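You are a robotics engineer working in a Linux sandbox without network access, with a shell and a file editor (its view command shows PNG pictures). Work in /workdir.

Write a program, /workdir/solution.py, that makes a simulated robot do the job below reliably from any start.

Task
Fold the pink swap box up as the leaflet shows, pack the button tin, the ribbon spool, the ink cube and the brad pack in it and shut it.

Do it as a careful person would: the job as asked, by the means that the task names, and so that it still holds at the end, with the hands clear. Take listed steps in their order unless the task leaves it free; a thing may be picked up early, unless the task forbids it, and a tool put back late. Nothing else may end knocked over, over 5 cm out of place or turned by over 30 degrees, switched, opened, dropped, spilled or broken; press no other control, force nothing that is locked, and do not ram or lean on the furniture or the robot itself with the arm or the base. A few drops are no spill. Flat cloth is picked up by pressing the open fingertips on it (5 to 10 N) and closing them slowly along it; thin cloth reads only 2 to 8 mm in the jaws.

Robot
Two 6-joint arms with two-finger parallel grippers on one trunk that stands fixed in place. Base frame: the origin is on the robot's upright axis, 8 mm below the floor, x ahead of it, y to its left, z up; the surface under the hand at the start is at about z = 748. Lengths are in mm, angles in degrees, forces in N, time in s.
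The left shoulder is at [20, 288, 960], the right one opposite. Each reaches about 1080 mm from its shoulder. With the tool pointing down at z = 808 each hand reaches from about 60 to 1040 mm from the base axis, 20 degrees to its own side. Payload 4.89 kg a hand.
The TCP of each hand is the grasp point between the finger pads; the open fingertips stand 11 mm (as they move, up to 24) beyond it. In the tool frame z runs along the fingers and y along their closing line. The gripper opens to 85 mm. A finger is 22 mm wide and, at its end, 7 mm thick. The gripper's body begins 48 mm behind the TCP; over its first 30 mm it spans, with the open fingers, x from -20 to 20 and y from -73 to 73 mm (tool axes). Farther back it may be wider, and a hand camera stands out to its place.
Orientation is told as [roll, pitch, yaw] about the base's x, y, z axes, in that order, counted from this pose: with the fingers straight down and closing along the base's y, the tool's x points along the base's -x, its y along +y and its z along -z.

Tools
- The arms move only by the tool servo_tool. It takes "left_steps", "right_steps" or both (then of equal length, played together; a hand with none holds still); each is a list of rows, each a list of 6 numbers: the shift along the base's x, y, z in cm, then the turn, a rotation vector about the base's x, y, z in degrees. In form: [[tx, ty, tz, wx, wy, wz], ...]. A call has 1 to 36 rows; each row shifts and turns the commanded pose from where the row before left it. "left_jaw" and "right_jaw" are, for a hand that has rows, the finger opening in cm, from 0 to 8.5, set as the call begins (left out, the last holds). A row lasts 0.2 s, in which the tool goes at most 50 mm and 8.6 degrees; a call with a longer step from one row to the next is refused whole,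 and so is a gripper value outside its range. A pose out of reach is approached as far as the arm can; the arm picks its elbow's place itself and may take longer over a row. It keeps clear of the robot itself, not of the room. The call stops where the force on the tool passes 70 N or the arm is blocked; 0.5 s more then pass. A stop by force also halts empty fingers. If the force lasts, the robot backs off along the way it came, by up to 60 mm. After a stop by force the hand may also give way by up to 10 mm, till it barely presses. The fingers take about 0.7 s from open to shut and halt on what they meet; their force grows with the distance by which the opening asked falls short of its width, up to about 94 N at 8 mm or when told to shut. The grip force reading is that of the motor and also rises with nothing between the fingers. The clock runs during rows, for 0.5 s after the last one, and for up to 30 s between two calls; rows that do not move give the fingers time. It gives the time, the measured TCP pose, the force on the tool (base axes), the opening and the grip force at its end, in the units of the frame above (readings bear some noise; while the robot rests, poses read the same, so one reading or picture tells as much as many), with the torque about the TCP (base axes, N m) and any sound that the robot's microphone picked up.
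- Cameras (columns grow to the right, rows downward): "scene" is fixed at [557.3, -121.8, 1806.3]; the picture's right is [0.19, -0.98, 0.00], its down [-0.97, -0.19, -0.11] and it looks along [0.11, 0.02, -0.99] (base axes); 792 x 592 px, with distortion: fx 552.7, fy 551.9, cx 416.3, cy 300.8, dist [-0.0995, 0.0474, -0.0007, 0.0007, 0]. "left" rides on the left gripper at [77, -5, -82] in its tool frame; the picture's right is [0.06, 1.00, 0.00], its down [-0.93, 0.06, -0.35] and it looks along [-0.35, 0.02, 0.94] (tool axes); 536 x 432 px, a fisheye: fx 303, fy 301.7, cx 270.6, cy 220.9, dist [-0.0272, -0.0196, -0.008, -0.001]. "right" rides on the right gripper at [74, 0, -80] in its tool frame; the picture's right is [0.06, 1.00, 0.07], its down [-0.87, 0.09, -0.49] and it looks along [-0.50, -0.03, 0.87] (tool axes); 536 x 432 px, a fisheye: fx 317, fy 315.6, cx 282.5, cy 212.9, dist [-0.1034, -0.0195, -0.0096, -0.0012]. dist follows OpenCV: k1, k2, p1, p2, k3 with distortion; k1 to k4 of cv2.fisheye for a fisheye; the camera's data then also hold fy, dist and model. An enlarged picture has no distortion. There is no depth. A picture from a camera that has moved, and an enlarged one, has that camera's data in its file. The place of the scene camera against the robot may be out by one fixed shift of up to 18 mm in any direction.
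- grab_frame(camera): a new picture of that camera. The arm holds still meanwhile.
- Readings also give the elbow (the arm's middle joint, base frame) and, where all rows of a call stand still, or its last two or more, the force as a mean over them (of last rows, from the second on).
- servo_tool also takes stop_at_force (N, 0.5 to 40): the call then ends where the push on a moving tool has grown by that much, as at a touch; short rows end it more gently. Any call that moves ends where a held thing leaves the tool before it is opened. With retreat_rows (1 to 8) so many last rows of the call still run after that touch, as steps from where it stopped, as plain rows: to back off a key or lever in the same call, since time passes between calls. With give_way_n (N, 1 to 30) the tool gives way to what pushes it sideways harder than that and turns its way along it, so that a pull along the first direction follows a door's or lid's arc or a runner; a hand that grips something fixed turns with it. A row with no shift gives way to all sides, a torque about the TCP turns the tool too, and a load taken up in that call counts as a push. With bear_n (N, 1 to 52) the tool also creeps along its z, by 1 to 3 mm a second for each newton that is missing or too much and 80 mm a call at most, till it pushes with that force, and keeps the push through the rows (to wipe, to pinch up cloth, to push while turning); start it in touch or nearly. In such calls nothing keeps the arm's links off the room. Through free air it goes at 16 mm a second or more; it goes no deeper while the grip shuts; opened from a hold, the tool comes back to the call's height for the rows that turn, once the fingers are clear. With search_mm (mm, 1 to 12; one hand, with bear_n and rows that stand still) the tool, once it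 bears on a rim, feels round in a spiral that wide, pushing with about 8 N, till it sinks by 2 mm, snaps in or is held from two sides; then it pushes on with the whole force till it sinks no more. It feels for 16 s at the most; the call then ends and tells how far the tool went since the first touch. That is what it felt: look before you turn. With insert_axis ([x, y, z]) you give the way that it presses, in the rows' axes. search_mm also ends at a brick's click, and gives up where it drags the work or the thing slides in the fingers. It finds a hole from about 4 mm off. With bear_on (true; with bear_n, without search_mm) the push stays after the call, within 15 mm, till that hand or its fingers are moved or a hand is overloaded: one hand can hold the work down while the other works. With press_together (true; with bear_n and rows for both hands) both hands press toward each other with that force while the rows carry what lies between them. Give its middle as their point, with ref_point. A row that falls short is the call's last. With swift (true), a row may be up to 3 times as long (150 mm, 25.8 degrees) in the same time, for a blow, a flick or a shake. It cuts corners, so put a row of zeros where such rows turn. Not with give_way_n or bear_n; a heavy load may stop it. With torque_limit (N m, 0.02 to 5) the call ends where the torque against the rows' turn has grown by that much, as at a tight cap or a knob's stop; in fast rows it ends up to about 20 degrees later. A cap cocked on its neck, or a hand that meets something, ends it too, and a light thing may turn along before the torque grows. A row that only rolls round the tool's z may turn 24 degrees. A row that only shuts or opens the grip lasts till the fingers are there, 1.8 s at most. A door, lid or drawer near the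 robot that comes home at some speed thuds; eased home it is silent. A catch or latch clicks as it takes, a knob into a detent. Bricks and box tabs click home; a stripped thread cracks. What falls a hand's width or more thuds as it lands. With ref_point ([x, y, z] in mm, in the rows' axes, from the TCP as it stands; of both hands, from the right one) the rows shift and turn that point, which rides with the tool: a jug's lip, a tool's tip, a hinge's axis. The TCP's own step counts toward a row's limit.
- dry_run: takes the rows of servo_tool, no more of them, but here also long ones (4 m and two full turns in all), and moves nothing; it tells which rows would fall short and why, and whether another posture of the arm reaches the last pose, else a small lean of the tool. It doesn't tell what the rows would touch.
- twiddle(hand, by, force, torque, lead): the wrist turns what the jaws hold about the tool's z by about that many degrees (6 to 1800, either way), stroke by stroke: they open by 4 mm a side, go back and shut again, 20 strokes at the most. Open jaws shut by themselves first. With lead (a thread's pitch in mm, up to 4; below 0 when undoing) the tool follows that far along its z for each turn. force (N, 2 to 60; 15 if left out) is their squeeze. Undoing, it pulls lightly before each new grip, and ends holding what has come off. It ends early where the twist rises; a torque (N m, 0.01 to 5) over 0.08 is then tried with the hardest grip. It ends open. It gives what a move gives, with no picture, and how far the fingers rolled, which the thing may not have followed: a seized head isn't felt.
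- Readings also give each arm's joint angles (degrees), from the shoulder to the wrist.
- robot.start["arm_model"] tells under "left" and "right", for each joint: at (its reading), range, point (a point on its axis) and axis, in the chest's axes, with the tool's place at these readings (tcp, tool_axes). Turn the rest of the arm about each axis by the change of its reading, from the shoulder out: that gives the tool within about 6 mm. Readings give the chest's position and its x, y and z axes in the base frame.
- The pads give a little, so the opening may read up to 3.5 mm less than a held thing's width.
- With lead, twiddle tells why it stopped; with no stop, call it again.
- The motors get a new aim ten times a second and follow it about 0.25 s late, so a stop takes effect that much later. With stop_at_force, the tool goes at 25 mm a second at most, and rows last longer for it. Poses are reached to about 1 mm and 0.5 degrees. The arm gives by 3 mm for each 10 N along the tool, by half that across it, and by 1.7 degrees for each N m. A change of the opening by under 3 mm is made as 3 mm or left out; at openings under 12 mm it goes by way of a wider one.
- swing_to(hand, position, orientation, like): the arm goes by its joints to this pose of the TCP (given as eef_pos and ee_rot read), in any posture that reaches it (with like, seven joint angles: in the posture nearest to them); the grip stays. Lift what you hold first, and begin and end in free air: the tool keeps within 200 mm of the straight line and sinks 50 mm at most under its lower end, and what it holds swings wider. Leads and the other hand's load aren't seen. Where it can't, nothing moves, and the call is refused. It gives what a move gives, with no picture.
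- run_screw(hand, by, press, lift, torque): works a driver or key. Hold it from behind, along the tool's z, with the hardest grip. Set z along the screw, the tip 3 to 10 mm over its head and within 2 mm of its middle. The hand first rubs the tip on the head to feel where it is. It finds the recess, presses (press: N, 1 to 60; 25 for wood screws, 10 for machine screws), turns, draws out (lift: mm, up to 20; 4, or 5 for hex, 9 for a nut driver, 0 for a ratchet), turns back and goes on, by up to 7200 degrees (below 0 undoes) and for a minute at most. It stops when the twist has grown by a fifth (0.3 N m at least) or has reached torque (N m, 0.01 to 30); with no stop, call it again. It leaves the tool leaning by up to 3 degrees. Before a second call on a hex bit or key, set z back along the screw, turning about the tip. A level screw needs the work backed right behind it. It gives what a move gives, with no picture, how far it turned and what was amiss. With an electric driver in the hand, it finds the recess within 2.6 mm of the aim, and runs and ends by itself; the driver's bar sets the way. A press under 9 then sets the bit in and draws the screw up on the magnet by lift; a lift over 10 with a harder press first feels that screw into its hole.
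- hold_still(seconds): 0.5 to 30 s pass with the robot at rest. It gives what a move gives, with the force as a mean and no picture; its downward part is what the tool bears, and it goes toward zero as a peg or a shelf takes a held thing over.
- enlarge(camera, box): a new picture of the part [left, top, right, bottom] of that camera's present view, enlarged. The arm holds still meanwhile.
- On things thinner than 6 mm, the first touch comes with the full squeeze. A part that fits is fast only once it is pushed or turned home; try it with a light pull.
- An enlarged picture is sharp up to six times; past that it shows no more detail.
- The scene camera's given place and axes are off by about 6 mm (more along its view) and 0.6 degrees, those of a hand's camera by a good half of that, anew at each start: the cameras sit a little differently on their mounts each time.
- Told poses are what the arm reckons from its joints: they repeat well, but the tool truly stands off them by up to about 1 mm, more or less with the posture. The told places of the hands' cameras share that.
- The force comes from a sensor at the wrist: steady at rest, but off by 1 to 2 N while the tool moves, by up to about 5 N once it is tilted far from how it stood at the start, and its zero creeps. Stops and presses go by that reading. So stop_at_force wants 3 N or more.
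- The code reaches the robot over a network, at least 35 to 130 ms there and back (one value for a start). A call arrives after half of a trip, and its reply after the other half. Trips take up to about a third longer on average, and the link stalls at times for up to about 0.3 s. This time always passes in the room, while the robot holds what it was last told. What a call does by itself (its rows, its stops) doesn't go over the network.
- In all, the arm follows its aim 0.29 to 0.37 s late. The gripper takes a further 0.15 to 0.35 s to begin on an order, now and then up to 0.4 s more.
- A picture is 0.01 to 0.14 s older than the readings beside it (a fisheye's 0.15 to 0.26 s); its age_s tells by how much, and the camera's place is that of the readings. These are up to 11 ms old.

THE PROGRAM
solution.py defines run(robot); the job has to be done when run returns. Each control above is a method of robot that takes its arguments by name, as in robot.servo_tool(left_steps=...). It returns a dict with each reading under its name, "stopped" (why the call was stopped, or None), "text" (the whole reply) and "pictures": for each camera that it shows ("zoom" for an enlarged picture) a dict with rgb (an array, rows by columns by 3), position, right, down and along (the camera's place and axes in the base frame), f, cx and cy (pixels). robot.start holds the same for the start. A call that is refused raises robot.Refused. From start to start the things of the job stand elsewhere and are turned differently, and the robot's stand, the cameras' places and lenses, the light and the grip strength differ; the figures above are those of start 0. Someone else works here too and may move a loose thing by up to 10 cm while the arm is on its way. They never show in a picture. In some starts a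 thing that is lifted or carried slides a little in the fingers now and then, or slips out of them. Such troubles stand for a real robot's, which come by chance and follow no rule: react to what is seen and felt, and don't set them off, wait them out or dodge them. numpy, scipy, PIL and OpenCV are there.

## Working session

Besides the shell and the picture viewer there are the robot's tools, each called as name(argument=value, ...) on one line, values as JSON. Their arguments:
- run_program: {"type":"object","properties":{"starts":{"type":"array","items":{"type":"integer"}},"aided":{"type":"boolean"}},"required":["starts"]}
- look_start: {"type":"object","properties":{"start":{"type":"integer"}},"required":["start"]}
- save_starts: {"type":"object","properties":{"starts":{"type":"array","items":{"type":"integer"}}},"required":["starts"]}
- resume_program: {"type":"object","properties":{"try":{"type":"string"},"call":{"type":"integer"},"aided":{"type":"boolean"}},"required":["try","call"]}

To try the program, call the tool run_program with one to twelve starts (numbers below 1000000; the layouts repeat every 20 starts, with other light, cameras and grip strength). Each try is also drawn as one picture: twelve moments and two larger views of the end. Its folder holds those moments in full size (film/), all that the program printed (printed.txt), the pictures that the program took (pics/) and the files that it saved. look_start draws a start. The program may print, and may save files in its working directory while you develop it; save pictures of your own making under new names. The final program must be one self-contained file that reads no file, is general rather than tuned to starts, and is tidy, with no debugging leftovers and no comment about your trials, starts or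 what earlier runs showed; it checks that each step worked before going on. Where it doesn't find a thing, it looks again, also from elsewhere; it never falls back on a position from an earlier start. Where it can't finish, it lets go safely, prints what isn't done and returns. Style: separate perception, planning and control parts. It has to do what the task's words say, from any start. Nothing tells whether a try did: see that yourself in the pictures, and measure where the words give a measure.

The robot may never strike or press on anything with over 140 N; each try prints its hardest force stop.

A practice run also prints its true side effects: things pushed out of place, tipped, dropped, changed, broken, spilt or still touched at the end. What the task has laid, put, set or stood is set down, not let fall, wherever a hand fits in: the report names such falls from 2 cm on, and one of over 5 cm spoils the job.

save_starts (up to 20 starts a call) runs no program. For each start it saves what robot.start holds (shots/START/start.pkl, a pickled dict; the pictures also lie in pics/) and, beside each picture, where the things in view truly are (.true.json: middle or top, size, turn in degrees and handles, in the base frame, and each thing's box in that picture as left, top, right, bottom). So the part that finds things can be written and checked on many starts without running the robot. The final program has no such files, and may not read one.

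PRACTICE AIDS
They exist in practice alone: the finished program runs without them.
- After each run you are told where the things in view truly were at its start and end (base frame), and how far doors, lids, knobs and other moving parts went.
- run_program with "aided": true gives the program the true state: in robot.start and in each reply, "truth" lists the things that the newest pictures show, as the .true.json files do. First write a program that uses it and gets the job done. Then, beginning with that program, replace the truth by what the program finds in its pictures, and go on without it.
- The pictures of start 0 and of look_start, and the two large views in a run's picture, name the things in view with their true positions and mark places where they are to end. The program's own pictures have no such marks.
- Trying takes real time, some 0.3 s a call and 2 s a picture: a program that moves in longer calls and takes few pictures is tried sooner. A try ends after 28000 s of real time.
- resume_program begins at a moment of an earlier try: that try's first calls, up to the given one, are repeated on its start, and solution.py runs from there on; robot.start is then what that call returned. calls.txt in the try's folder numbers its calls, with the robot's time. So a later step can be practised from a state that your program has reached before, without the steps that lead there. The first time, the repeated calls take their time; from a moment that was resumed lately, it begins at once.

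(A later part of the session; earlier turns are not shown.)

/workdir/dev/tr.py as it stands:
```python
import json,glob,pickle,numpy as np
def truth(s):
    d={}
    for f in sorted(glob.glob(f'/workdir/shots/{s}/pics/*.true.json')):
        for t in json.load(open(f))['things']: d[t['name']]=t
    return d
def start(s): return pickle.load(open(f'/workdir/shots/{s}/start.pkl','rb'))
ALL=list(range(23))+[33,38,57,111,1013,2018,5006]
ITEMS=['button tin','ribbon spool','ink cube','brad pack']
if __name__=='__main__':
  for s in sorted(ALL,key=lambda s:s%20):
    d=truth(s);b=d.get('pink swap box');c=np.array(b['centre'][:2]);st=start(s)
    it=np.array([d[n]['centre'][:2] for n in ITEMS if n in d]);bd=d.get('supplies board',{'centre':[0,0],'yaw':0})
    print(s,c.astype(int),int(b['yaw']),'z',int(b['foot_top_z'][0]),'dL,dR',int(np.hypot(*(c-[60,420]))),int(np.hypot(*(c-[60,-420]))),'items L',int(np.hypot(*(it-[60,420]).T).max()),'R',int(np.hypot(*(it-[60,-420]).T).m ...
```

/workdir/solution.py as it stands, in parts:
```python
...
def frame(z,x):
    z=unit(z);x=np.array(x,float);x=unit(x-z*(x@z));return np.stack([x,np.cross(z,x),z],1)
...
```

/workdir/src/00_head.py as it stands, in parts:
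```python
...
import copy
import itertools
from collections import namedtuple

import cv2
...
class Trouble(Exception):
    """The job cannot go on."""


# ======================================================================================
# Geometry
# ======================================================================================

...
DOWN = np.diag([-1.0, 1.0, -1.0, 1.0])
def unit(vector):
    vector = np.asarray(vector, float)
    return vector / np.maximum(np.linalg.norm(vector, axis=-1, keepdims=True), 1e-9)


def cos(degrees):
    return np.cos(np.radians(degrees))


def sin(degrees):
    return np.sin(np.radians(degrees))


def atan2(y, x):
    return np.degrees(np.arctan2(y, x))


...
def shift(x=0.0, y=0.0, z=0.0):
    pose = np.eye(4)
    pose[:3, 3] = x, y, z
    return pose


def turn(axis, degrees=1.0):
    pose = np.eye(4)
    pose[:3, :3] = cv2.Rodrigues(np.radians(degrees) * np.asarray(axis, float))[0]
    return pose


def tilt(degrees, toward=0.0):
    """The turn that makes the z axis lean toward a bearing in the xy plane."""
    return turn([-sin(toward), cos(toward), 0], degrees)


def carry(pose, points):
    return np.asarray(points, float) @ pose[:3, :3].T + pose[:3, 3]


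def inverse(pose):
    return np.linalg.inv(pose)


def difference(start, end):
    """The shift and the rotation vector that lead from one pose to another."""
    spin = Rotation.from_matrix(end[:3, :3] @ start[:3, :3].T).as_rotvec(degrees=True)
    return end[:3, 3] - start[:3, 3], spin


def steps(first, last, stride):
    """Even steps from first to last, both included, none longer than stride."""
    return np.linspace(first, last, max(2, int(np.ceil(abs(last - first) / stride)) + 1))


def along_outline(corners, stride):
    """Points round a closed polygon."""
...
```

```bash
cd /workdir/src && cat > 10_models.py <<'EOF'
# ======================================================================================
# Model of the box
# ======================================================================================

CARD = 3.0
SIDES = ("left side", "right side")
EARS = ("left front ear", "left back ear", "right front ear", "right back ear")
WINGS = ("left wing", "right wing")

# In the flat blank x runs to its right side and y to the lid, from the middle of the base.
# A panel leaves its hinge along its bearing and ends at its length.
Panel = namedtuple("Panel", "parent hinge bearing length outline")


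def blank_panels():
    def mirrored(points):
        return [(-x, y) for x, y in reversed(points)]

    middle = {
        "base": (None, 0.0, 0, 0.0, [(91.5, -81.5), (91.5, 81.5)]),
        "front wall": ("base", -81.5, -90, 50.2, [(92.5, -131.7), (92.5, -81.5)]),
        "wall top": ("front wall", -131.7, -90, 6.6, [(89.0, -138.3), (89.5, -131.7)]),
        "inner wall": ("wall top", -138.3, -90, 47.2, [(85.4, -185.5), (89.0, -138.3)]),
        "back wall": ("base", 81.5, 90, 50.3, [(92.5, 81.5), (92.5, 131.8)]),
        "lid": ("back wall", 131.8, 90, 152.8, [(87.0, 131.8), (87.0, 284.6)]),
        "flap": ("lid", 284.6, 90, 42.2, [(82.5, 284.6), (70.0, 326.8)]),
    }
    ear = [(95.5, 78.3), (139.7, 78.3), (139.7, 118.5), (129.5, 137.4), (95.5, 137.4)]
    wing = [(87.0, 138.0), (96.0, 139.3), (103.5, 144.0), (111.0, 153.0), (121.0, 168.0),
            (129.2, 184.0), (129.2, 261.5), (87.0, 279.0)]
    side = [(91.5, -78.3), (141.8, -78.3), (141.8, 78.3), (91.5, 78.3)]
    paired = {
        "side": ("base", (91.5, 0.0), 0, 50.3, side),
        "front ear": ("side", (91.5, -78.3), -90, 59.1, [(x, -y) for x, y in reversed(ear)]),
        "back ear": ("side", (91.5, 78.3), 90, 59.1, ear),
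        "wing": ("lid", (87.0, 220.0), 0, 42.2, wing),
    }
    panels = {name: Panel(parent, (0.0, y), bearing, length, np.array(half + mirrored(half)))
              for name, (parent, y, bearing, length, half) in middle.items()}
    for name, (parent, (x, y), bearing, length, outline) in paired.items():
        left, right = SIDES if parent == "side" else (parent, parent)
        panels["left " + name] = Panel(left, (-x, y), 180 - bearing, length,
                                       np.array(mirrored(outline)))
        panels["right " + name] = Panel(right, (x, y), bearing, length, np.array(outline))
    return panels


PANELS = blank_panels()


def on_panel(name, points, margin=0.0):
    """Which points of the flat blank lie on this (convex) panel."""
    corners = PANELS[name].outline
    runs = unit(np.roll(corners, -1, axis=0) - corners)
    outward = np.stack([runs[:, 1], -runs[:, 0]], axis=1)
    return (points[..., :2] @ outward.T - (corners * outward).sum(axis=1)).max(axis=-1) <= margin


def panel_points(name, stride=12.0):
    corners = PANELS[name].outline
    low, high = corners.min(axis=0), corners.max(axis=0)
    grid = np.mgrid[low[0]:high[0]:stride, low[1]:high[1]:stride].reshape(2, -1).T
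    points = np.vstack([grid[on_panel(name, grid, -stride / 3)], along_outline(corners, stride)])
    return np.column_stack([points, np.zeros(len(points))])


PANEL_POINTS = {name: panel_points(name) for name in PANELS}


class Box:
    """Where the box stands (x, y, table height, yaw) and how far each panel is folded."""

    def __init__(self, x, y, z, yaw):
        self.place = np.array([x, y, z, yaw], float)
        self.folds = {name: 0.0 for name in PANELS if name != "base"}

    @property
    def pose(self):
        return shift(*self.place[:3]) @ turn(Z, self.place[3])

    def folded(self, folds):
        box = copy.deepcopy(self)
        box.folds.update(folds)
        return box

    def moved(self, x=0.0, y=0.0, yaw=0.0):
        box = copy.deepcopy(self)
        box.place += x, y, 0.0, yaw
        return box

    def hinge(self, name):
        """A panel's hinge: x as the unfolded panel would lie, y along the crease, z inside."""
        panel = PANELS[name]
        return self.sheet(panel.parent) @ shift(*panel.hinge) @ turn(Z, panel.bearing)

    def sheet(self, name):
        """The pose that carries a panel's middle plane from the flat blank to where it is."""
        if name == "base":
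            return self.pose @ shift(z=CARD / 2)
        panel = PANELS[name]
        return (self.hinge(name) @ turn(Y, -self.folds[name]) @ turn(Z, -panel.bearing)
                @ shift(-panel.hinge[0], -panel.hinge[1]))

    def points(self, names=PANELS):
        return np.vstack([carry(self.sheet(name), PANEL_POINTS[name]) for name in names])

    def raised_points(self):
        points = self.points()
        return points[points[:, 2] > self.place[2] + 2 * CARD]


# ======================================================================================
# Model of the arms
# ======================================================================================

HANDS = ("left", "right")
OTHER = {"left": "right", "right": "left"}
OPEN = 85.0
HALF_WIDTH, THICKNESS = 11.0, 7.0


def fingertip(gap):
    """How far the fingertips stand beyond the TCP at this opening."""
    return float(np.interp(gap, [0, 20, 40, 60, 75, 85], [23.7, 23.9, 22.2, 18.8, 14.8, 11.0]))


def gripper_balls(gap):
    """Balls (x, y, z, radius) in the tool frame that stand for the gripper and the last link."""
    tip = fingertip(gap)
    finger = [(gap / 2 + 2, tip - 11, 11), (gap / 2 + 3, tip - 28, 11), (gap / 2 + 17, tip - 54, 20),
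              (42 + gap / 8, -58, 22)]
    balls = [(0, side * y, z, radius) for y, z, radius in finger for side in (-1, 1)]
    balls += [(78, 0, -92, 26), (45, 0, -100, 20), (-45, 0, -92, 22)]
    balls += [(0, 0, z, 42) for z in (-85, -120, -160, -200, -240, -270)]
    return np.array(balls, float)


class Arm:
    """Kinematics of one six-joint arm in its elbow-up posture; the right mirrors the left."""

    UPPER, FORE, OFFSET, WRIST, TOOL = 425.0, 392.0, 133.7, 100.0, 242.0

    def __init__(self, hand, start):
        model = start["arm_model"][hand]
        self.shoulder = np.add(start["chest position"], model["point"][0])
        self.limits = np.delete(np.array(model["range"]), 2, axis=0)
        self.mirror = np.array([1.0, 1.0 if hand == "left" else -1.0, 1.0])

    def solve(self, poses):
        """Joint angles, the spare reach and the links' places for an array of poses."""
        poses = np.asarray(poses)
        along, camera = poses[..., :3, 2] * self.mirror, poses[..., :3, 0] * self.mirror
        wrist = (poses[..., :3, 3] - self.shoulder) * self.mirror - self.TOOL * along
        radius = np.maximum(np.hypot(wrist[..., 0], wrist[..., 1]), self.OFFSET)
        swing = -atan2(wrist[..., 1], wrist[..., 0]) - np.degrees(np.arcsin(self.OFFSET / radius))
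        ahead = np.stack([cos(swing), -sin(swing), 0 * swing], axis=-1)
        across = np.cross(Z, ahead)
        link = unit(np.cross(along, across))
        knee = wrist - self.WRIST * link
        out, up = (knee * ahead).sum(-1), knee[..., 2]
        span = np.hypot(out, up)
        bend = (span ** 2 - self.UPPER ** 2 - self.FORE ** 2) / (2 * self.UPPER * self.FORE)
        bend = np.degrees(np.arccos(np.clip(bend, -1, 1)))
        rise = atan2(out, up) - atan2(self.FORE * sin(bend), self.UPPER + self.FORE * cos(bend))
        nod = rise + bend + atan2(link[..., 2], (link * ahead).sum(-1))
        wag = np.degrees(np.arccos(np.clip(-(along * across).sum(-1), -1, 1)))
        roll = atan2((np.cross(link, camera) * along).sum(-1), -(link * camera).sum(-1))
        elbow = self.UPPER * (sin(rise)[..., None] * ahead + cos(rise)[..., None] * Z)
        joints = np.stack([swing, rise, bend, nod, wag, roll], axis=-1)
        return joints, self.UPPER + self.FORE - span, (elbow, knee, link, across)

    def orientation(self, joints):
        swing, rise, bend, nod, wag, roll = joints
        pose = (turn(Z, -swing) @ turn(Y, rise + bend - nod) @ turn(X, wag - 90) @ turn(Z, roll)
                @ DOWN)
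        flip = np.diag([*self.mirror, 1.0])
        return flip @ pose @ flip

    def ease(self, poses):
        """The least margin (mm or degrees) to the arm's limits along a path; below 0 it fails."""
        joints, spare, _ = self.solve(poses)
        margin = np.minimum(joints - self.limits[:, 0], self.limits[:, 1] - joints).min(axis=-1) - 4
        margin = np.minimum(margin, 72 - np.abs(joints[..., 4] - 90))
        margin = np.minimum(margin, spare - 8).min(axis=-1)
        leap = np.abs(np.diff(joints, axis=-2, prepend=joints[..., :1, :])).max(axis=(-1, -2))
        return np.where(leap > 150, np.minimum(margin, -50.0), margin)

    def balls(self, poses, gap):
        """Centres and radii of the balls that stand for the whole arm at each pose."""
        poses = np.asarray(poses)
        elbow, knee, link, across = self.solve(poses)[2]
        end = knee + self.OFFSET * across
        links = [(knee + d * link, 42) for d in (50, 0, -25)]
        links += [(knee + d * across, 42) for d in (60, 110, 155)]
        links += [(end + (elbow - end) * k / 7 - 7 * across, 44 + 3 * k) for k in range(1, 8)]
        links += [(elbow * k / 4 - 138 * across, 70) for k in range(5)]
        centres = np.stack([centre for centre, _ in links], axis=-2) * self.mirror + self.shoulder
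        own = gripper_balls(gap)
        hand = np.einsum("...ij,kj->...ki", poses[..., :3, :3], own[:, :3]) + poses[..., None, :3, 3]
        return (np.concatenate([hand, centres], axis=-2),
                np.concatenate([own[:, 3], [radius for _, radius in links]]))

    def glide(self, start, end, count):
        """A straight way on which the tool turns the way round that the joints allow."""
        first, last = self.solve([start, end])[0]
        return [shift(*(start + k * (end - start))[:3, 3]) @ self.orientation(first + k * (last - first))
                for k in np.arange(1, count + 1) / count]


EOF
cat > 50_rig.py <<'EOF'
# ======================================================================================
# Control: the robot
# ======================================================================================

class Rig:
    """Moves the hands through poses and keeps the newest readings."""

    ROWS = 36

    def __init__(self, robot):
        self.robot, self.now, self.heard = robot, robot.start, ""
        self.arms = {hand: Arm(hand, robot.start) for hand in HANDS}
        self.aims = {hand: self.pose(hand) for hand in HANDS}

    def pose(self, hand):
        pose = shift(*self.now[hand + "_eef_pos"])
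        pose[:3, :3] = Rotation.from_euler("xyz", self.now[hand + "_ee_rot"], degrees=True).as_matrix()
        return pose @ DOWN

    def force(self, hand):
        return np.array(self.now[hand + "_ft_force"], float)

    def gap(self, hand):
        return float(self.now[hand + "_opening"])

    def balls(self):
        parts = [self.arms[hand].balls(self.pose(hand), self.gap(hand)) for hand in HANDS]
        return np.vstack([centres for centres, _ in parts]), np.hstack([radii for _, radii in parts])

    def note(self, reply):
        self.now = reply
        self.heard += "".join(line for line in reply["text"].splitlines() if "heard" in line)

    def wait(self, seconds):
        self.note(self.robot.hold_still(seconds=seconds))

    def play(self, tracks, jaws=None, **options):
        """Run one row for each pose. A call that ends early without a collision is taken up again."""
        jaws = {hand + "_jaw": gap / 10 for hand, gap in (jaws or {}).items()}
        count = max(map(len, tracks.values()))
        tracks = {hand: track + track[-1:] * (count - len(track)) for hand, track in tracks.items()}
        done = 0
        while done < count:
            part = {hand: [self.aims[hand]] + track[done:done + self.ROWS]
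                    for hand, track in tracks.items()}
            rows = {hand + "_steps": [[*(move / 10).tolist(), *spin.tolist()]
                                      for move, spin in map(difference, poses, poses[1:])]
                    for hand, poses in part.items()}
            self.note(self.robot.servo_tool(**rows, **jaws, **options))
            stopped, short = self.now["stopped"], "out of reach" in self.now["text"]
            for hand, poses in part.items():
                self.aims[hand] = self.pose(hand) if stopped or short else poses[-1]
            if stopped and "left the tool" in stopped:
                misses = [[sum(map(np.linalg.norm, difference(pose, self.aims[hand]))) for pose in poses[:-1]]
                          for hand, poses in part.items()]
                rest = done + int(np.argmin(np.sum(misses, axis=0)))
                return self.move({hand: track[rest:] for hand, track in tracks.items()})
            if stopped or short:
                raise Blocked(stopped or "a pose was out of reach")
            done += self.ROWS

    def move(self, paths, jaws=None, stride=45.0, swing=8.0):
        """Lead each hand through its poses, by at most stride mm and swing degrees a row."""
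        tracks = {}
        for hand, path in paths.items():
            tracks[hand] = []
            for start, end in zip([self.aims[hand], *path], path):
                move, spin = difference(start, end)
                count = int(max(np.linalg.norm(move) / stride, np.linalg.norm(spin) / swing)) + 1
                for k in np.arange(1, count + 1) / count:
                    pose = turn(spin, k) @ start
                    pose[:3, 3] = start[:3, 3] + k * move
                    tracks[hand].append(pose)
        self.play(tracks, jaws)

    def travel(self, goals, jaws=None, swift=True):
        """Go through free air, then take the measured poses as the commanded ones."""
        stride, swing = (70.0, 16.0) if swift else (40.0, 7.0)
        count = 1
        for hand, goal in goals.items():
            way = [self.aims[hand]] + self.arms[hand].glide(self.aims[hand], goal, 12)
            for move, spin in map(difference, way, way[1:]):
                count = max(count, 12 * np.linalg.norm(move) / stride, 12 * np.linalg.norm(spin) / swing)
        tracks = {hand: self.arms[hand].glide(self.aims[hand], goal, int(np.ceil(count))) + [goal]
                  for hand, goal in goals.items()}
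        self.play(tracks, jaws, **({"swift": True} if swift else {}))
        for hand in goals:
            self.aims[hand] = self.pose(hand)

    def jaws(self, hand, gap, rows=2):
        self.play({hand: [self.aims[hand]] * rows}, {hand: gap})


EOF
python3 - <<'EOF'
import re
s=open('/workdir/src/00_head.py').read()
s=s.replace('''    """The job cannot go on."""
''','''    """The job cannot go on."""


class Blocked(Exception):
    """A step did not go as planned; it may be tried again after a fresh look."""
''')
open('/workdir/src/00_head.py','w').write(s)
EOF
cd /workdir; cat src/00* src/10* > /tmp/t.py; cat >> /tmp/t.py <<'EOF'
import sys;sys.path.insert(0,'dev')
from tr import *
np.set_printoptions(precision=1,suppress=True)
for s in (0,5,18):
  st=start(s)
  for h in HANDS:
    a=Arm(h,st);p=shift(*st[h+'_eef_pos']);p[:3,:3]=Rotation.from_euler('xyz',st[h+'_ee_rot'],degrees=True).as_matrix();p=p@DOWN
    print(a.solve(p)[0],st[h+'_joint angles'])
    q=p@turn(unit([1,2,3]),50);j=a.solve(q)[0];print(abs(a.orientation(j)-q)[:3,:3].max(),a.ease([p,q]),a.balls([p,q],0)[0].shape)
EOF
python3 /tmp/t.py; grep -h -m3 "left the tool" runs/*/printed.txt | cut -c1-500 | head -5
```

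```text
[ 16.9   8.8  94.4 103.1  90.1  16.9] [16.8, 8.8, 0.0, 94.4, 103.1, 90.0, 16.8]
1.1102230246251565e-16 62.97883497879272 (2, 35, 3)
[-25.7  -2.9 110.2 107.3  90.  -25.7] [-25.8, -2.9, 0.0, 110.2, 107.3, 90.0, -25.8]
2.7755575615628914e-16 49.83933924061712 (2, 35, 3)
[29.2 21.7 73.4 95.1 90.  29.2] [29.2, 21.7, 0.0, 73.3, 95.0, 90.0, 29.2]
1.1102230246251565e-16 42.51769341087551 (2, 35, 3)
[-29.6 -11.8 122.9 111.1  90.1 -29.5] [-29.6, -11.8, 0.0, 122.9, 111.2, 90.1, -29.5]
1.6653345369377348e-16 37.123325626958675 (2, 35, 3)
[  3.3  -4.9 108.7 103.8  89.9   3.3] [3.3, -4.9, 0.0, 108.7, 103.8, 89.9, 3.3]
2.220446049250313e-16 51.32176020837993 (2, 35, 3)
[ -3.9  22.3  86.7 109.1  90.   -4. ] [-3.9, 22.3, 0.0, 86.7, 109.1, 90.0, -4.1]
1.6653345369377348e-16 49.65760152479656 (2, 35, 3)
   >> ['stopped in row 2 (right hand): the held thing left the tool; the commanded pose is now the measured one']
   >> ['stopped in row 2 (right hand): the held thing left the tool; the commanded pose is now the measured one']
```

```bash
cd /workdir/src && cat > 30_routes.py <<'EOF'
# ======================================================================================
# Planning: the fingers' routes
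# ======================================================================================
# A route maps names to legs in the order in which they run. Creases spring back by about
# two fifths, so each one is bent well past square and held there for some seconds.

Leg = namedtuple("Leg", "poses gap stride swing dwell", defaults=(45.0, 8.0, 0.0))
ACROSS = turn(Z, 90)
UPRIGHT = {"back wall": 90.0, "lid": 0.0}


def touch(frame, point, facing=np.eye(4), spot=(0.0, 0.0, 0.0), gap=0.0):
    """The tool pose that puts a spot of the fingers on a point of the frame.

    The spot is counted from the middle of the fingertips, with y along the closing line and z
    toward the wrist; facing turns these axes against the frame's.
    """
    return frame @ shift(*point) @ facing @ shift(-spot[0], -spot[1], fingertip(gap) - spot[2]) @ DOWN


def above(pose, height):
    return shift(z=height) @ pose


def behind(pose, distance):
    return pose @ shift(z=-distance)


def sweep(hinge, facing, radius, angles, along=0.0):
    """Poses in which the shut fingertips push a panel's outer face round its hinge."""
    poses = []
    for angle in angles:
        panel = hinge @ turn(Y, -angle)
        corner = np.clip(5 * facing[:3, :3].T @ panel[:3, 2], -1, 1) * (HALF_WIDTH, THICKNESS, 0)
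        poses.append(touch(np.eye(4), carry(panel, (radius, along, -CARD / 2)), facing, corner))
    return poses


def bearing_of(frame):
    return turn(Z, atan2(frame[1, 0], frame[0, 0]))


def walk_route(floor, length, gap, roll, hand):
    """Get a flat edge off the table: one finger rubs it up, the other takes it over from below.

    Returns the legs and a function that places the second finger's corner in the hinge's plane.
    """
    half, skew, push = gap / 2 + THICKNESS, 5.0 * 74 / (gap + 14), 4.5
    rise = 2 * half * sin(roll) + 0.6
    edge = np.sqrt(length ** 2 - rise ** 2) - push

    def pose(point, yaw, tip, finger, lean=0.0, up=0.0):
        facing = turn(Z, hand * yaw) @ turn(X, hand * tip) @ tilt(lean)
        return touch(floor, point, facing, (-HALF_WIDTH, hand * finger * half, up), gap)

    def first(out, height, yaw=skew, tip=0.0):
        return pose((out, hand * half, height), yaw, tip, 1)

    def second(out, height, lean=0.0, up=0.0, level=False):
        return pose((out, spot[1], height), *((0, 0) if level else (-skew, roll)), -1, lean, up)

    spot = edge, hand * half * (1 - 2 * cos(roll)), 0.6
    return {
        "near": Leg([first(length + 5, 95), first(length + 5, 6)], gap),
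        "land": Leg([first(length + 5, -2)], gap, 3.0),
        "slide": Leg([first(length - push, -2)], gap, 3.0),
        "rub": Leg([first(edge, rise, skew, roll), first(edge, rise, 0, roll), second(edge, 0.6)],
                   gap, 4.0, 2.5),
    }, second


def side_routes(box, name, bend):
    hinge = box.hinge(name)
    floor, facing = hinge @ shift(z=-CARD / 2), bearing_of(hinge)
    for hand in (1, -1):
        route, finger = walk_route(floor, PANELS[name].length, 60.0, 4.5, hand)
        arc = [finger(46 * cos(angle), 46 * sin(angle) - 5) for angle in (20, 30, 45, 60)]
        back = sweep(hinge, facing, 40, steps(150, 70, 20))
        yield {**route,
               "raise": Leg(arc, 60.0, 8.0),
               "regrip": Leg([touch(floor, (60, 0, 10))] * 2, 0.0),
               "bend": Leg(sweep(hinge, facing, 40, steps(30, bend, 16)), 0.0, dwell=6.0),
               "leave": Leg(back + [above(back[-1], 60)], 0.0)}


def ear_routes(box, bends):
    for lean in (0, 12):
        route = {}
        for name, bend in bends.items():
            hinge = box.hinge(name)
            facing = bearing_of(box.hinge(PANELS[name].parent)) @ tilt(lean)
            height = 14 * np.sign(hinge[2, 1])
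            ahead = sweep(hinge, facing, 44, steps(box.folds[name] - 28, bend, 16), height)
            back = sweep(hinge, facing, 44, steps(bend - 20, 62, 25), height)
            route["near " + name] = Leg([above(ahead[0], 70), ahead[0]], 0.0, 30.0)
            route["bend " + name] = Leg(ahead[1:], 0.0, dwell=5.0)
            route["leave " + name] = Leg(back + [above(back[-1], 70)], 0.0)
        yield route


def front_raise_routes(box):
    floor = box.hinge("front wall") @ shift(z=-CARD / 2)
    over = [(53.5, 74), (30.5, 86), (2.5, 90), (-21.5, 84), (-35.5, 70), (-40.5, 56)]
    for hand in (1, -1):
        route, finger = walk_route(floor, 104.0, 42.0, 8.0, hand)
        arc = [finger(*point) for point in ((93.5, 14), (86.5, 28), (76.5, 48))]
        roll = [finger(*point, level=True) for point in over]
        yield {**route,
               "raise": Leg(arc + roll, 42.0, 12.0, 4.0, 3.0),
               "leave": Leg(roll[-2:0:-1] + [finger(70, 80, level=True), finger(75, 125, level=True)],
                            42.0, 22.0)}


def front_tuck_routes(box):
    """Roll the wall top and the inner wall over the ears, then squeeze the tabs into their slots."""
    floor = box.hinge("front wall") @ shift(z=-CARD / 2)

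    def inner_pad(out, height, gap, lean):
        return touch(floor, (out, 0, height), tilt(lean) @ ACROSS, (0, gap / 2, 0), gap)

    def pushing(wall, over):
        top = min(90, max(over / 2, over - 12))
        shape = box.folded({"front wall": wall, "wall top": top, "inner wall": over - top})
        out, _, height = carry(inverse(floor) @ shape.sheet("inner wall"), (0, -176.3, -CARD / 2))
        return inner_pad(out + 3, height, 55.0, 20)

    out, _, height = carry(inverse(floor) @ box.sheet("inner wall"), (0, -185.5, 0))
    start = max(out + 45, 45), min(height - 14, 75)
    route = {"near": Leg([inner_pad(start[0], 135, 55.0, 20), inner_pad(*start, 55.0, 20)], 55.0),
             "roll": Leg([pushing(*bend) for bend in ((45, 42), (60, 55), (75, 70), (87, 85), (88, 100))],
                         55.0, 10.0)}
    for gap, stages in ((45, ((42, 20), (34, 15), (26, 10))), (35, ((21, 5),)), (27, ((17, 0),)),
                        (19, ((14, 0),)), (12, ((14, 0),)), (8, ((14, 0),))):
        poses = [inner_pad(2 - gap, height, gap, lean) for height, lean in stages]
        route[f"squeeze {gap}"] = Leg(poses + poses[-1:], gap, 8.0)
    route["open"] = Leg(poses * 2, 25.0)
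    route["leave"] = Leg([above(poses[-1], 75)], 25.0)
    yield route


def back_routes(box):
    floor = box.hinge("back wall") @ shift(z=-CARD / 2)
    way = ((8, 242, 0), (15, 243.5, 5), (25, 244.5, 10), (35, 245, 20), (50, 243, 20), (65, 238, 20),
           (80, 232, 15), (92, 230, 10))
    for hand in (1, -1):
        route, finger = walk_route(floor, 245.8, 60.0, 12.0, hand)
        arc = [finger(radius * cos(angle), radius * sin(angle), lean, 14) for angle, radius, lean in way]
        back = [finger(230 * cos(angle), 230 * sin(angle), 15, 14) for angle in (75, 60, 45, 35)]
        yield {**route,
               "raise": Leg(arc, 60.0, 20.0, 4.0, 2.0),
               "leave": Leg(back + [finger(240, 130), finger(240, 210)], 60.0)}


def lid_routes(box):
    """Push the half-raised lid upright with one open finger and pinch it from above."""
    hinge = box.hinge("back wall")
    out, _, height = carry(inverse(hinge) @ box.sheet("flap"), (0, 326.8, 0))
    rest = atan2(height, out)

    def hooking(angle, clear=0.0):
        facing = tilt(np.interp(angle, (45, 80), (20, 0))) @ ACROSS
        return touch(hinge, (245 * cos(angle) + clear, 0, 245 * sin(angle)), facing, (0, -OPEN / 2, 25), OPEN)

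    hold = touch(hinge, (0, 0, 181), ACROSS)
    yield {"near": Leg([above(hooking(rest, 14), 75), hooking(rest, 14)], OPEN),
           "raise": Leg([hooking(angle) for angle in steps(rest, 80, 8)], OPEN, 25.0),
           "narrow": Leg([above(hold, 35)] * 3, 16.0, 4.0),
           "lower": Leg([hold], 16.0, 12.0),
           "pinch": Leg([hold] * 3, 0.0)}


def spin_leg(box, pose, yaw):
    """Turn the held box about the middle of its base."""
    grip = inverse(box.pose) @ pose
    return Leg([box.moved(yaw=part).pose @ grip for part in steps(0, yaw, 7.9)], 0.0)


def wing_routes(box, name, bend):
    hinge = box.hinge(name)
    for lean in (55, 65):
        facing = bearing_of(hinge) @ tilt(lean) @ ACROSS
        ahead = sweep(hinge, facing, 34, steps(box.folds[name] - 25, bend, 16))
        back = sweep(hinge, facing, 34, steps(bend - 20, 70, 25))
        yield {"near": Leg([behind(ahead[0], 90), ahead[0]], 0.0),
               "bend": Leg(ahead[1:], 0.0, dwell=5.0),
               "leave": Leg(back + [behind(back[-1], 110)], 0.0)}


def flap_bend_route(box, pose):
    """Slide the pinch up from the lid to the flap and break the flap's crease by swinging the lid back."""
    pinch = above(pose, 36)
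    grip = inverse(box.folded({**UPRIGHT, "flap": 0.0}).sheet("flap")) @ pinch

    def swing(first, last):
        return [box.folded(dict(zip(("back wall", "lid", "flap"), folds))).sheet("flap") @ grip
                for folds in np.linspace(first, last, 14)]

    back = swing((14, 8, 118), (70, 8, 60))[1::2] + swing((70, 8, 60), (42, 8, 66))[4::3]
    return {"loosen": Leg([pose] * 2, 12.0),
            "slide": Leg([pinch], 12.0, 12.0),
            "pinch": Leg([pinch] * 3, 0.0),
            "bend": Leg(swing((90, 0, 0), (14, 8, 118)), 0.0, dwell=4.0),
            "back": Leg(back, 0.0),
            "open": Leg(back[-1:] * 2, 60.0),
            "leave": Leg([behind(back[-1], 80)], 60.0)}


def squeeze_routes(box, name, bend):
    """Fold a half-bent tab nearly flat on the lid, with one finger behind the lid."""
    hinge = box.hinge(name)

    def pressing(out, height, gap, lean):
        return touch(hinge, (out, 0, height), tilt(90 + lean) @ ACROSS, (0, gap / 2, 0), gap)

    route = {"near": Leg([behind(pressing(35, 24, 33, 20), 60), pressing(35, 24, 33, 20)], 33.0),
             "push": Leg([pressing(8, 25, 33, 20), pressing(-5, 29, 33, 20), pressing(-20, 30, 33, 12)],
                         33.0, 8.0)}
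    for angle, lean in ((140, 6), (155, 0), (bend, 0)):
        height = 35 * sin(angle) - CARD / 2 * cos(angle)
        pose = pressing(35 * cos(angle), height, height + CARD / 2, lean)
        route[f"squeeze {angle}"] = Leg([pose] * 2, height + CARD / 2, 8.0, dwell=6.0 * (angle == bend))
    wide = pressing(-25, 52, 62, 0)
    route["open"] = Leg([wide], 62.0, 8.0)
    route["leave"] = Leg([behind(wide, 90)], 62.0, 25.0)
    yield route


def shut_routes(box):
    """Push the lid over with shut fingertips and press it home."""
    back, shut = box.hinge("back wall"), box.folded(UPRIGHT).hinge("lid")
    out, _, height = carry(inverse(back) @ box.sheet("lid"), (0, 284.6, 0))
    rest = atan2(height, out)
    for lean in (10, 25):
        facing = bearing_of(back) @ tilt(lean)
        rise = [touch(back, (203 * cos(angle) + clear, 0, 203 * sin(angle)), tilt(lean), (-HALF_WIDTH, 0, 25))
                for angle, clear in [(rest, 18)] + [(angle, 0) for angle in steps(rest, 85, 10)]]
        down = sweep(shut, facing, 128, steps(66, 92, 3))
        yield {"near": Leg([above(rise[0], 100), rise[0]], 0.0),
               "swing": Leg(rise[1:] + sweep(shut, facing, 128, steps(5, 62, 8)), 0.0, 22.0),
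               "enter": Leg(down, 0.0),
               "leave": Leg([above(down[-1], 25), above(down[-1], 160)], 0.0, 25.0)}


def base_holds(box):
    """Poses in which shut fingertips stand on the base."""
    grid = itertools.product((-42, 0, 42), (-36, 0, 36), (18, 28, 38), range(0, 360, 45), range(0, 360, 90))
    return np.array([touch(box.pose, (x, y, CARD + HALF_WIDTH * sin(lean) * (1 if roll % 180 == 0 else 0.64)),
                           turn(Z, toward) @ tilt(lean) @ turn(Z, roll))
                     for x, y, lean, toward, roll in grid])


def wall_holds(box):
    """Poses in which shut fingertips stand on the top of the front wall, clear of the flap's way."""
    grid = itertools.product((-50, 0, 50), (25, 35, 45), (-20, 0, 20), (0, 180))
    return np.array([touch(box.pose, (x, -81, 53), turn(Z, -90) @ tilt(lean) @ turn(X, aside),
                           (HALF_WIDTH, -THICKNESS * np.sign(aside), 0)) @ turn(Z, roll)
                     for x, lean, aside, roll in grid])


EOF
cat > 40_plan.py <<'EOF'
# ======================================================================================
# Planning: which hand does what, and in which posture
# ======================================================================================

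Stage = namedtuple("Stage", "score worker route hold")
AMPLE = 40.0
HOVER = 100.0


def flipped(route):
    return {name: leg._replace(poses=[pose @ turn(Z, 180) for pose in leg.poses])
            for name, leg in route.items()}


def either_way(routes):
    return [variant for route in routes for variant in (route, flipped(route))]


def poses_of(route):
    return np.array([pose for leg in route.values() for pose in leg.poses])


def apart(centres, radii, others, other_radii):
    """For each set of balls (sets x balls x 3), its distance from the other balls."""
    gaps = np.full(len(centres), np.inf)
    for radius in np.unique(other_radii):
        tree = cKDTree(others[..., other_radii == radius, :].reshape(-1, 3))
        near = tree.query(centres, distance_upper_bound=radius + radii.max() + 2 * AMPLE)[0]
        gaps = np.minimum(gaps, (near - radii - radius).reshape(len(centres), -1).min(axis=1))
    return gaps


def comfort(*margins):
    """One score from several margins: mainly the worst, which is below 0 if the plan fails."""
    margins = np.array(np.broadcast_arrays(*margins), float)
    return np.minimum(margins.min(axis=0), AMPLE) + 0.05 * (np.minimum(margins, 2 * AMPLE) - 2 * AMPLE).mean(axis=0)


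class Planner:
    def __init__(self, arms):
        self.arms = arms
        self.obstacles = cKDTree(np.zeros((0, 3)))

    def home(self, hand, place, back=190.0, height=295.0):
        """A pose above everything on the table from which the hand's camera looks at a place."""
        arm = self.arms[hand]
        way = arm.shoulder[:2] - place[:2]
        back = max(back, np.linalg.norm(way) - 780)
        return (shift(*place[:3]) @ turn(Z, atan2(way[1], way[0])) @ shift(back, -50 * arm.mirror[1], height)
                @ tilt(15) @ turn(Z, 180) @ DOWN)

    def room(self, centres, radii, table):
        """How far each set of balls keeps from the obstacles and, but for the fingers, the table."""
        things = self.obstacles.query(centres, distance_upper_bound=200)[0] - radii
        height = (centres[..., 2] - radii - table)[..., 6:]
        return np.minimum(2 * things.reshape(len(centres), -1).min(axis=1),
                          4 * height.reshape(len(centres), -1).min(axis=1))

    def judge(self, hand, route, table):
        """A route's margins to the arm's limits and to the room, and the balls that it sweeps."""
        arm, poses = self.arms[hand], poses_of(route)
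        parts = [arm.balls(leg.poses, leg.gap) for leg in route.values()]
        centres, radii = np.vstack([centres for centres, _ in parts]), parts[0][1]
        return 2 * arm.ease(poses), self.room(centres[None], radii, table)[0], centres, radii

    def pair(self, box, routes, holds, keep_off, workers=HANDS):
        """The best way for one hand to run one of the routes while the other takes one of the holds."""
        best = Stage(-np.inf, None, None, None)
        paths = np.stack([shift(z=height) @ holds for height in (HOVER, HOVER / 2, 0)], axis=1)
        card = cKDTree(keep_off)
        for worker in workers:
            arm = self.arms[OTHER[worker]]
            centres, radii = arm.balls(paths, 0.0)
            ease, room = 2 * arm.ease(paths), self.room(centres, radii, box.place[2])
            free = 3 * (card.query(centres[:, :, :13], distance_upper_bound=90)[0] - radii[:13]).min(axis=(1, 2))
            usable = np.argsort(-comfort(ease, room, free))[:400]
            for route in routes:
                reach, space, swept, sizes = self.judge(worker, route, box.place[2])
                if min(reach, space) < best.score:
                    continue
                gaps = apart(centres[usable, -1], radii, swept, sizes)
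                gaps = np.minimum(gaps, apart(centres[usable, :2], radii, swept[[0, 1, -1]], sizes))
                scores = comfort(reach, space, ease[usable], room[usable], free[usable], gaps)
                scores -= 20 * (1 + holds[usable, 2, 2])
                if scores.max() > best.score:
                    best = Stage(scores.max(), worker, route, holds[usable[scores.argmax()]])
        return best

    def beside(self, box, routes, worker, other):
        """The best of the routes for one hand while the other stands at a given pose."""
        centres, radii = self.arms[OTHER[worker]].balls([other], 0.0)
        stages = []
        for route in routes:
            reach, space, swept, sizes = self.judge(worker, route, box.place[2])
            score = comfort(reach, space, apart(centres, radii, swept, sizes)[0])
            stages.append(Stage(score, worker, route, None))
        return max(stages, key=lambda stage: stage.score)

    def spin(self, box, hand, pose, rate):
        """The turn of the held box that suits the next work best, as rate(box, pose) scores it."""
        options = []
        for yaw in range(-300, 301, 15):
            leg = spin_leg(box, pose, yaw)
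            reach, space, _, _ = self.judge(hand, {"spin": leg}, box.place[2])
            if reach > 0:
                options.append((min(space, rate(box.moved(yaw=yaw), leg.poses[-1])) - abs(yaw) / 40, yaw))
        return max(options, default=(0, 0))[1]


EOF
python3 - <<'EOF'
s=open('/workdir/src/50_rig.py').read()
old=s[s.index('            for hand, poses in part.items():\n                self.aims[hand] = self.pose(hand) if'):s.index('            done += self.ROWS')]
new='''            if stopped or short:
                return self.recover(stopped, {hand: track[done:] for hand, track in tracks.items()})
            self.aims.update({hand: poses[-1] for hand, poses in part.items()})
'''
s=s.replace(old,new)
s=s.replace('''    def move(self, paths,''','''    def recover(self, stopped, tracks):
        """A call also ends when a panel slips off the fingers; then the rest of it is still run."""
        rest = {hand: [self.aims[hand]] for hand in HANDS}
        for hand in HANDS:
            load = self.force(hand) * (np.linalg.norm(self.force(hand)) > 8)
            self.aims[hand] = shift(*(-self.GIVE * load)) @ self.pose(hand)
        if "left the tool" not in self.now["text"]:
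            raise Blocked(stopped or "a pose was out of reach")
        row = re.search(r"stopped in row (\\d+)", self.now["text"])
        for hand, track in tracks.items():
            rest[hand] = track[min(int(row[1]) if row else self.ROWS, len(track)) - 1:]
        self.move(rest)

    def move(self, paths,''').replace("    ROWS = 36\n","    ROWS = 36\n    GIVE = 0.4\n").replace('Run one row for each pose. A call that ends early without a collision is taken up again.','Run one row for each pose.')
open('/workdir/src/50_rig.py','w').write(s)
s=open('/workdir/src/00_head.py').read().replace("import itertools\n","import itertools\nimport re\n")
open('/workdir/src/00_head.py','w').write(s)
EOF
cat > /workdir/dev/aid.py <<'EOF'
import time,pickle
np.set_printoptions(precision=1,suppress=True,linewidth=200)
TN={'lid flap':'flap','left lid wing':'left wing','right lid wing':'right wing'}
SHORT={n:''.join(w[0] for w in n.split()) for n in PANELS}
PIV={'back wall':(0,81.5),'front wall':(0,-81.5),'left side':(-91.5,0),'right side':(91.5,0)}
def true_box(tr,z0=None,prev=None):
    A=[];B=[];folds={};y0=None
    for x in tr:
        n=x['name'][14:]
        if x['name']=='pink swap box':A.append((0,0));B.append(x['centre'][:2]);zz=x['foot_top_z'][0];y0=x['yaw'];tl=x['tilt']
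        elif n in PIV:A.append(PIV[n]);B.append(x['pivot'][:2])
        if 'moves' in x: folds[TN.get(n,n)]=x['now']
    if y0 is None:
        b=prev.folded(folds);b.seen=folds;b.tilt=-1;return b
    A=np.array(A,float)@[1,1j];B=np.array(B,float)@[1,1j]
    a=np.angle(np.sum((B-B.mean())*np.conj(A-A.mean()))+3300*np.exp(1j*np.radians(y0)));c=B.mean()-A.mean()*np.exp(1j*a)
    b=Box(c.real,c.imag,zz if z0 is None else z0,np.degrees(a))
    if prev: b.folds.update(prev.folds)
    b.folds.update(folds);b.seen=folds;b.tilt=tl
    return b
def show(b,keys=None):
    return '%s t%g '%(b.place,getattr(b,'tilt',0))+' '.join('%s=%.0f'%(SHORT[n],v) for n,v in b.folds.items() if n in getattr(b,'seen',b.folds) and (keys is None or SHORT[n] in keys.split()))
def zoom(robot,P,half,name):
    c=robot.start.setdefault('pictures',{}).get('scene')
    if c is None: c=robot.start['pictures']['scene']=robot.grab_frame(camera='scene')['pictures']['scene']
    d=np.array(P)-c['position'];z=d@c['along'];u=c['f']*(d@c['right'])/z+c['cx'];v=c['f']*(d@c['down'])/z+c['cy'];k=half*c['f']/z
    r=robot.enlarge(camera='scene',box=[int(max(0,u-k*4/3)),int(max(0,v-k)),int(min(792,u+k*4/3)),int(min(592,v+k))])
    cv2.imwrite(name+'.jpg',r['pictures']['zoom']['rgb'][...,::-1]);return r
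def snap(robot,cam,name):
    r=robot.grab_frame(camera=cam);cv2.imwrite(name+'.jpg',r['pictures'][cam]['rgb'][...,::-1]);return r
EOF
cat > /workdir/dev/exp.py <<'EOF'
class Exp:
    def __init__(s,robot):
        s.robot=robot;s.rig=Rig(robot) if 'arm_model' in robot.start else None
        s.plan=Planner(s.rig.arms);s.box=true_box(robot.start['truth'],747.7);s.n=0;s.keys='bw l f lw rw'
        s.box.folds.update({n:v for n,v in {'left side':91,'right side':90,'front wall':89.5,'wall top':81,'inner wall':98,**dict.fromkeys(EARS,88)}.items() if n not in s.box.seen})
    def rep(s,t,h):
        b=true_box(s.rig.now['truth'],747.7,s.box);print(t,b.pose[:3,:3].T@s.rig.force(h),s.rig.gap(h),show(b,s.keys),'t=%.0f'%s.rig.now['t'],s.rig.heard);s.rig.heard=''
    def look(s,hands=HANDS):
        s.rig.travel({h:s.plan.home(h,s.box.place) for h in hands},{h:OPEN for h in hands})
        for h in hands:
            s.n+=1;s.box=true_box(snap(s.robot,h,'f%02d'%s.n)['truth'],747.7,s.box)
        s.n+=1;s.box=true_box(zoom(s.robot,s.box.place[:3]+[0,0,80],260,'f%02d'%s.n)['truth'],747.7,s.box);s.box.seen=s.box.folds;print('LOOK',show(s.box))
    def legs(s,h,route,names=None):
        for n,leg in route.items():
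            if names and n not in names: continue
            s.rig.move({h:leg.poses},{h:leg.gap},leg.stride,leg.swing)
            if leg.dwell: s.rig.wait(leg.dwell)
            s.rep(n,h)
    def begin(s,st,press=14,worker=True):
        h,o=st.worker,OTHER[st.worker];first=next(iter(st.route.values()))
        print('STAGE',h,'%.0f'%st.score,carry(inverse(s.box.pose)@st.hold,(0,0,23.7)),(inverse(s.box.pose)@st.hold)[:3,2])
        s.rig.travel({o:above(st.hold,HOVER),**({h:first.poses[0]} if worker else {})},{o:0,**({h:first.gap} if worker else {})})
        s.rig.move({o:[above(st.hold,8),above(st.hold,3),above(st.hold,-2),above(st.hold,-press/2),above(st.hold,-press)]});s.rep('hold',o)
    def end(s,st):
        s.rig.move({OTHER[st.worker]:[above(st.hold,5),above(st.hold,HOVER)]})
    def spin(s,h,rate):
        yaw=s.plan.spin(s.box,h,s.rig.aims[h],rate);print('SPIN',yaw)
        s.legs(h,{'spin':spin_leg(s.box,s.rig.aims[h],yaw)});s.box=s.box.moved(yaw=yaw)
def run(robot):
    t=time.time()
    try: main(Exp(robot))
    except Blocked as e: print('BLOCKED',e)
    print(time.time()-t,' '*3000)
EOF
cd /workdir; cat > mk.sh <<'EOF'
#!/bin/bash
cd /workdir; cat src/00* src/10* src/30* src/40* src/50* dev/aid.py dev/exp.py - > solution.py; python3 -m py_compile solution.py
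EOF
chmod +x mk.sh; ./mk.sh <<'EOF'
def main(e):
    rig,plan=e.rig,e.plan
    rig.move({h:[above(rig.aims[h],110)] for h in HANDS});e.look()
    st=plan.pair(e.box,either_way(back_routes(e.box)),base_holds(e.box),e.box.folded({'back wall':85,'lid':15}).raised_points())
    e.begin(st);e.legs(st.worker,st.route);e.end(st);e.look()
    st=plan.pair(e.box,either_way(lid_routes(e.box)),base_holds(e.box),e.box.folded(UPRIGHT).raised_points(),['left'])
    e.begin(st);e.legs(st.worker,st.route);e.end(st);A=st.worker;B=OTHER[A]
    e.box=e.box.folded({**UPRIGHT,'flap':0})
    for w in WINGS[::-1]:
        rig.travel({B:plan.home(B,e.box.place,330)})
        rate=lambda b,p:plan.beside(b,either_way(wing_routes(b,w,163)),B,p)
        e.spin(A,lambda b,p:rate(b,p).score);st=rate(e.box,rig.aims[A]);print('WING',st.score)
        rig.travel({B:st.route['near'].poses[0]},{B:0});e.legs(B,st.route);e.box.folds[w]=95
    rig.travel({B:plan.home(B,e.box.place,330)},{B:OPEN});snap(e.robot,B,'g0');zoom(e.robot,e.box.place[:3]+[0,0,80],260,'g1')
    rate=lambda b,p:plan.pair(b,[flap_bend_route(b,p)],base_holds(b),b.raised_points(),[A])
    def sq(b): return plan.pair(b,either_way(squeeze_routes(b,'flap',172)),base_holds(b),b.raised_points())
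    def sh(b): return plan.pair(b,either_way(shut_routes(b)),wall_holds(b),np.zeros((0,3)))
    rest={'back wall':42,'lid':8,'flap':66}
    e.spin(A,lambda b,p:min(rate(b,p).score,sq(b.folded(rest)).score,sh(b.folded(rest)).score))
    st=rate(e.box,rig.aims[A]);e.begin(st,worker=False);e.legs(A,st.route);e.end(st);e.look()
    st=sq(e.box);e.begin(st);e.legs(st.worker,st.route);e.end(st);e.look()
    st=sh(e.box);e.begin(st,8);e.keys+=' ls rs lbe rbe fw iw'
    e.legs(st.worker,st.route,['near','swing'])
    for p in st.route['enter'].poses:
        e.legs(st.worker,{'in':Leg([p],0)})
        if np.linalg.norm(rig.force(st.worker))>20: break
    snap(e.robot,OTHER[st.worker],'g2')
    e.legs(st.worker,st.route,['leave']);e.end(st);e.look()
EOF
```

```text
(no output)
```

```bash
cd /workdir; python3 - <<'EOF'
s=open('dev/aid.py').read()
s+='''def patch_start(robot):
    rg=[[-170,170],[-95,112],[0,0],[2,164],[-66,273],[-170,170],[-175,175]]
    robot.start.setdefault('arm_model',{'left':{'point':[[60,420,0]],'range':rg},'right':{'point':[[60,-420,0]],'range':rg}})
'''
open('dev/aid.py','w').write(s)
s=open('dev/exp.py').read().replace("s.rig=Rig(robot) if 'arm_model' in robot.start else None","patch_start(robot);s.rig=Rig(robot)")
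open('dev/exp.py','w').write(s)
s=open('solution.py').read();open('dev/main1.py','w').write(s[s.index('def main(e)'):])
EOF
./mk.sh < dev/main1.py
cat > dev/mock.py <<'EOF'
import sys;sys.path[:0]=['/workdir','/workdir/dev']
import numpy as np
from scipy.spatial.transform import Rotation
import tr
class Mock:
    class Refused(Exception): pass
    def __init__(s,S,n):
        s.S=S;s.start=tr.start(n);s.start['truth']=list(tr.truth(n).values());s.r=dict(s.start,text='',stopped=None);s.rig=S.Rig(s);s.worst=99;s.calls=0
    def servo_tool(s,swift=False,**a):
        S=s.S;k=3 if swift else 1;P={h:[s.rig.aims[h]] for h in S.HANDS};s.calls+=1
        for h in S.HANDS:
            rows=a.get(h+'_steps')
            if not rows: continue
            assert len(rows)<=36;n=len(rows);P[h]=[]
            for r in rows:
                assert np.linalg.norm(r[:3])<=5*k and np.linalg.norm(r[3:])<=8.6*k,r
                p=S.turn(r[3:])@s.rig.aims[h];p[:3,3]=s.rig.aims[h][:3,3]+np.array(r[:3])*10;s.rig.aims[h]=p;P[h].append(p)
            e=s.rig.arms[h].ease(P[h])
            if e<-3: print('   !!ease',h,e)
            s.r[h+'_eef_pos']=p[:3,3];s.r[h+'_ee_rot']=Rotation.from_matrix((p@S.DOWN)[:3,:3]).as_euler('xyz',degrees=True)
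            if h+'_jaw' in a: assert 0<=a[h+'_jaw']<=8.5;s.r[h+'_opening']=a[h+'_jaw']*10
        (c,r),(d,q)=[s.rig.arms[h].balls(P[h],s.r[h+'_opening']) for h in S.HANDS]
        g=(np.linalg.norm(c[:,:,None]-d[:,None],axis=-1)-r[:,None]-q).min()
        if g<5: print('   !!gap %.0f'%g)
        s.r['t']+=n*.2+.6;return dict(s.r)
    def hold_still(s,seconds): s.r['t']+=seconds;return dict(s.r)
    def grab_frame(s,camera): return dict(s.r)
    def enlarge(s,camera,box): return dict(s.r,pictures={'zoom':s.start['pictures']['scene']})
if __name__=='__main__':
    import solution as S
    seq=iter([{'left side':91,'right side':90,'front wall':89.5,'wall top':81,'inner wall':98,**dict.fromkeys(S.EARS,88)},{'back wall':28,'lid':6},{'back wall':42,'lid':8,'flap':66},{'flap':100},{}])
    def look(s):
        s.rig.travel({h:s.plan.home(h,s.box.place) for h in S.HANDS});s.box=s.box.folded(next(seq));print('look',s.box.place,s.rig.now['t'])
    S.Exp.look=look;S.Exp.rep=lambda *a:0
    S.run(Mock(S,int(sys.argv[1])))
EOF
cd /tmp && python3 /workdir/dev/mock.py 0 | cut -c1-200
```

```text
look [647.3  40.1 747.7 -35.8] 3.2
STAGE left 39 [0.  0.  6.4] [ 0.   0.3 -1. ]
look [647.3  40.1 747.7 -35.8] 27.400000000000002
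STAGE left 26 [-42.  -36.    7.3] [-0.6 -0.  -0.8]
SPIN -30
WING 38.97230124563954
SPIN 75
WING 39.10538533833341
SPIN 0
STAGE left 22 [ 42.  -36.    7.3] [ 0.6 -0.  -0.8]
look [647.3  40.1 747.7   9.2] 103.80000000000003
STAGE left 26 [42.  36.   5.2] [ 0.   0.3 -1. ]
look [647.3  40.1 747.7   9.2] 125.80000000000004
STAGE left 26 [-50.  -73.2  60.8] [-0.   0.7 -0.7]
look [647.3  40.1 747.7   9.2] 148.60000000000014
13.552513599395752                                                                                                                                                                                      
```

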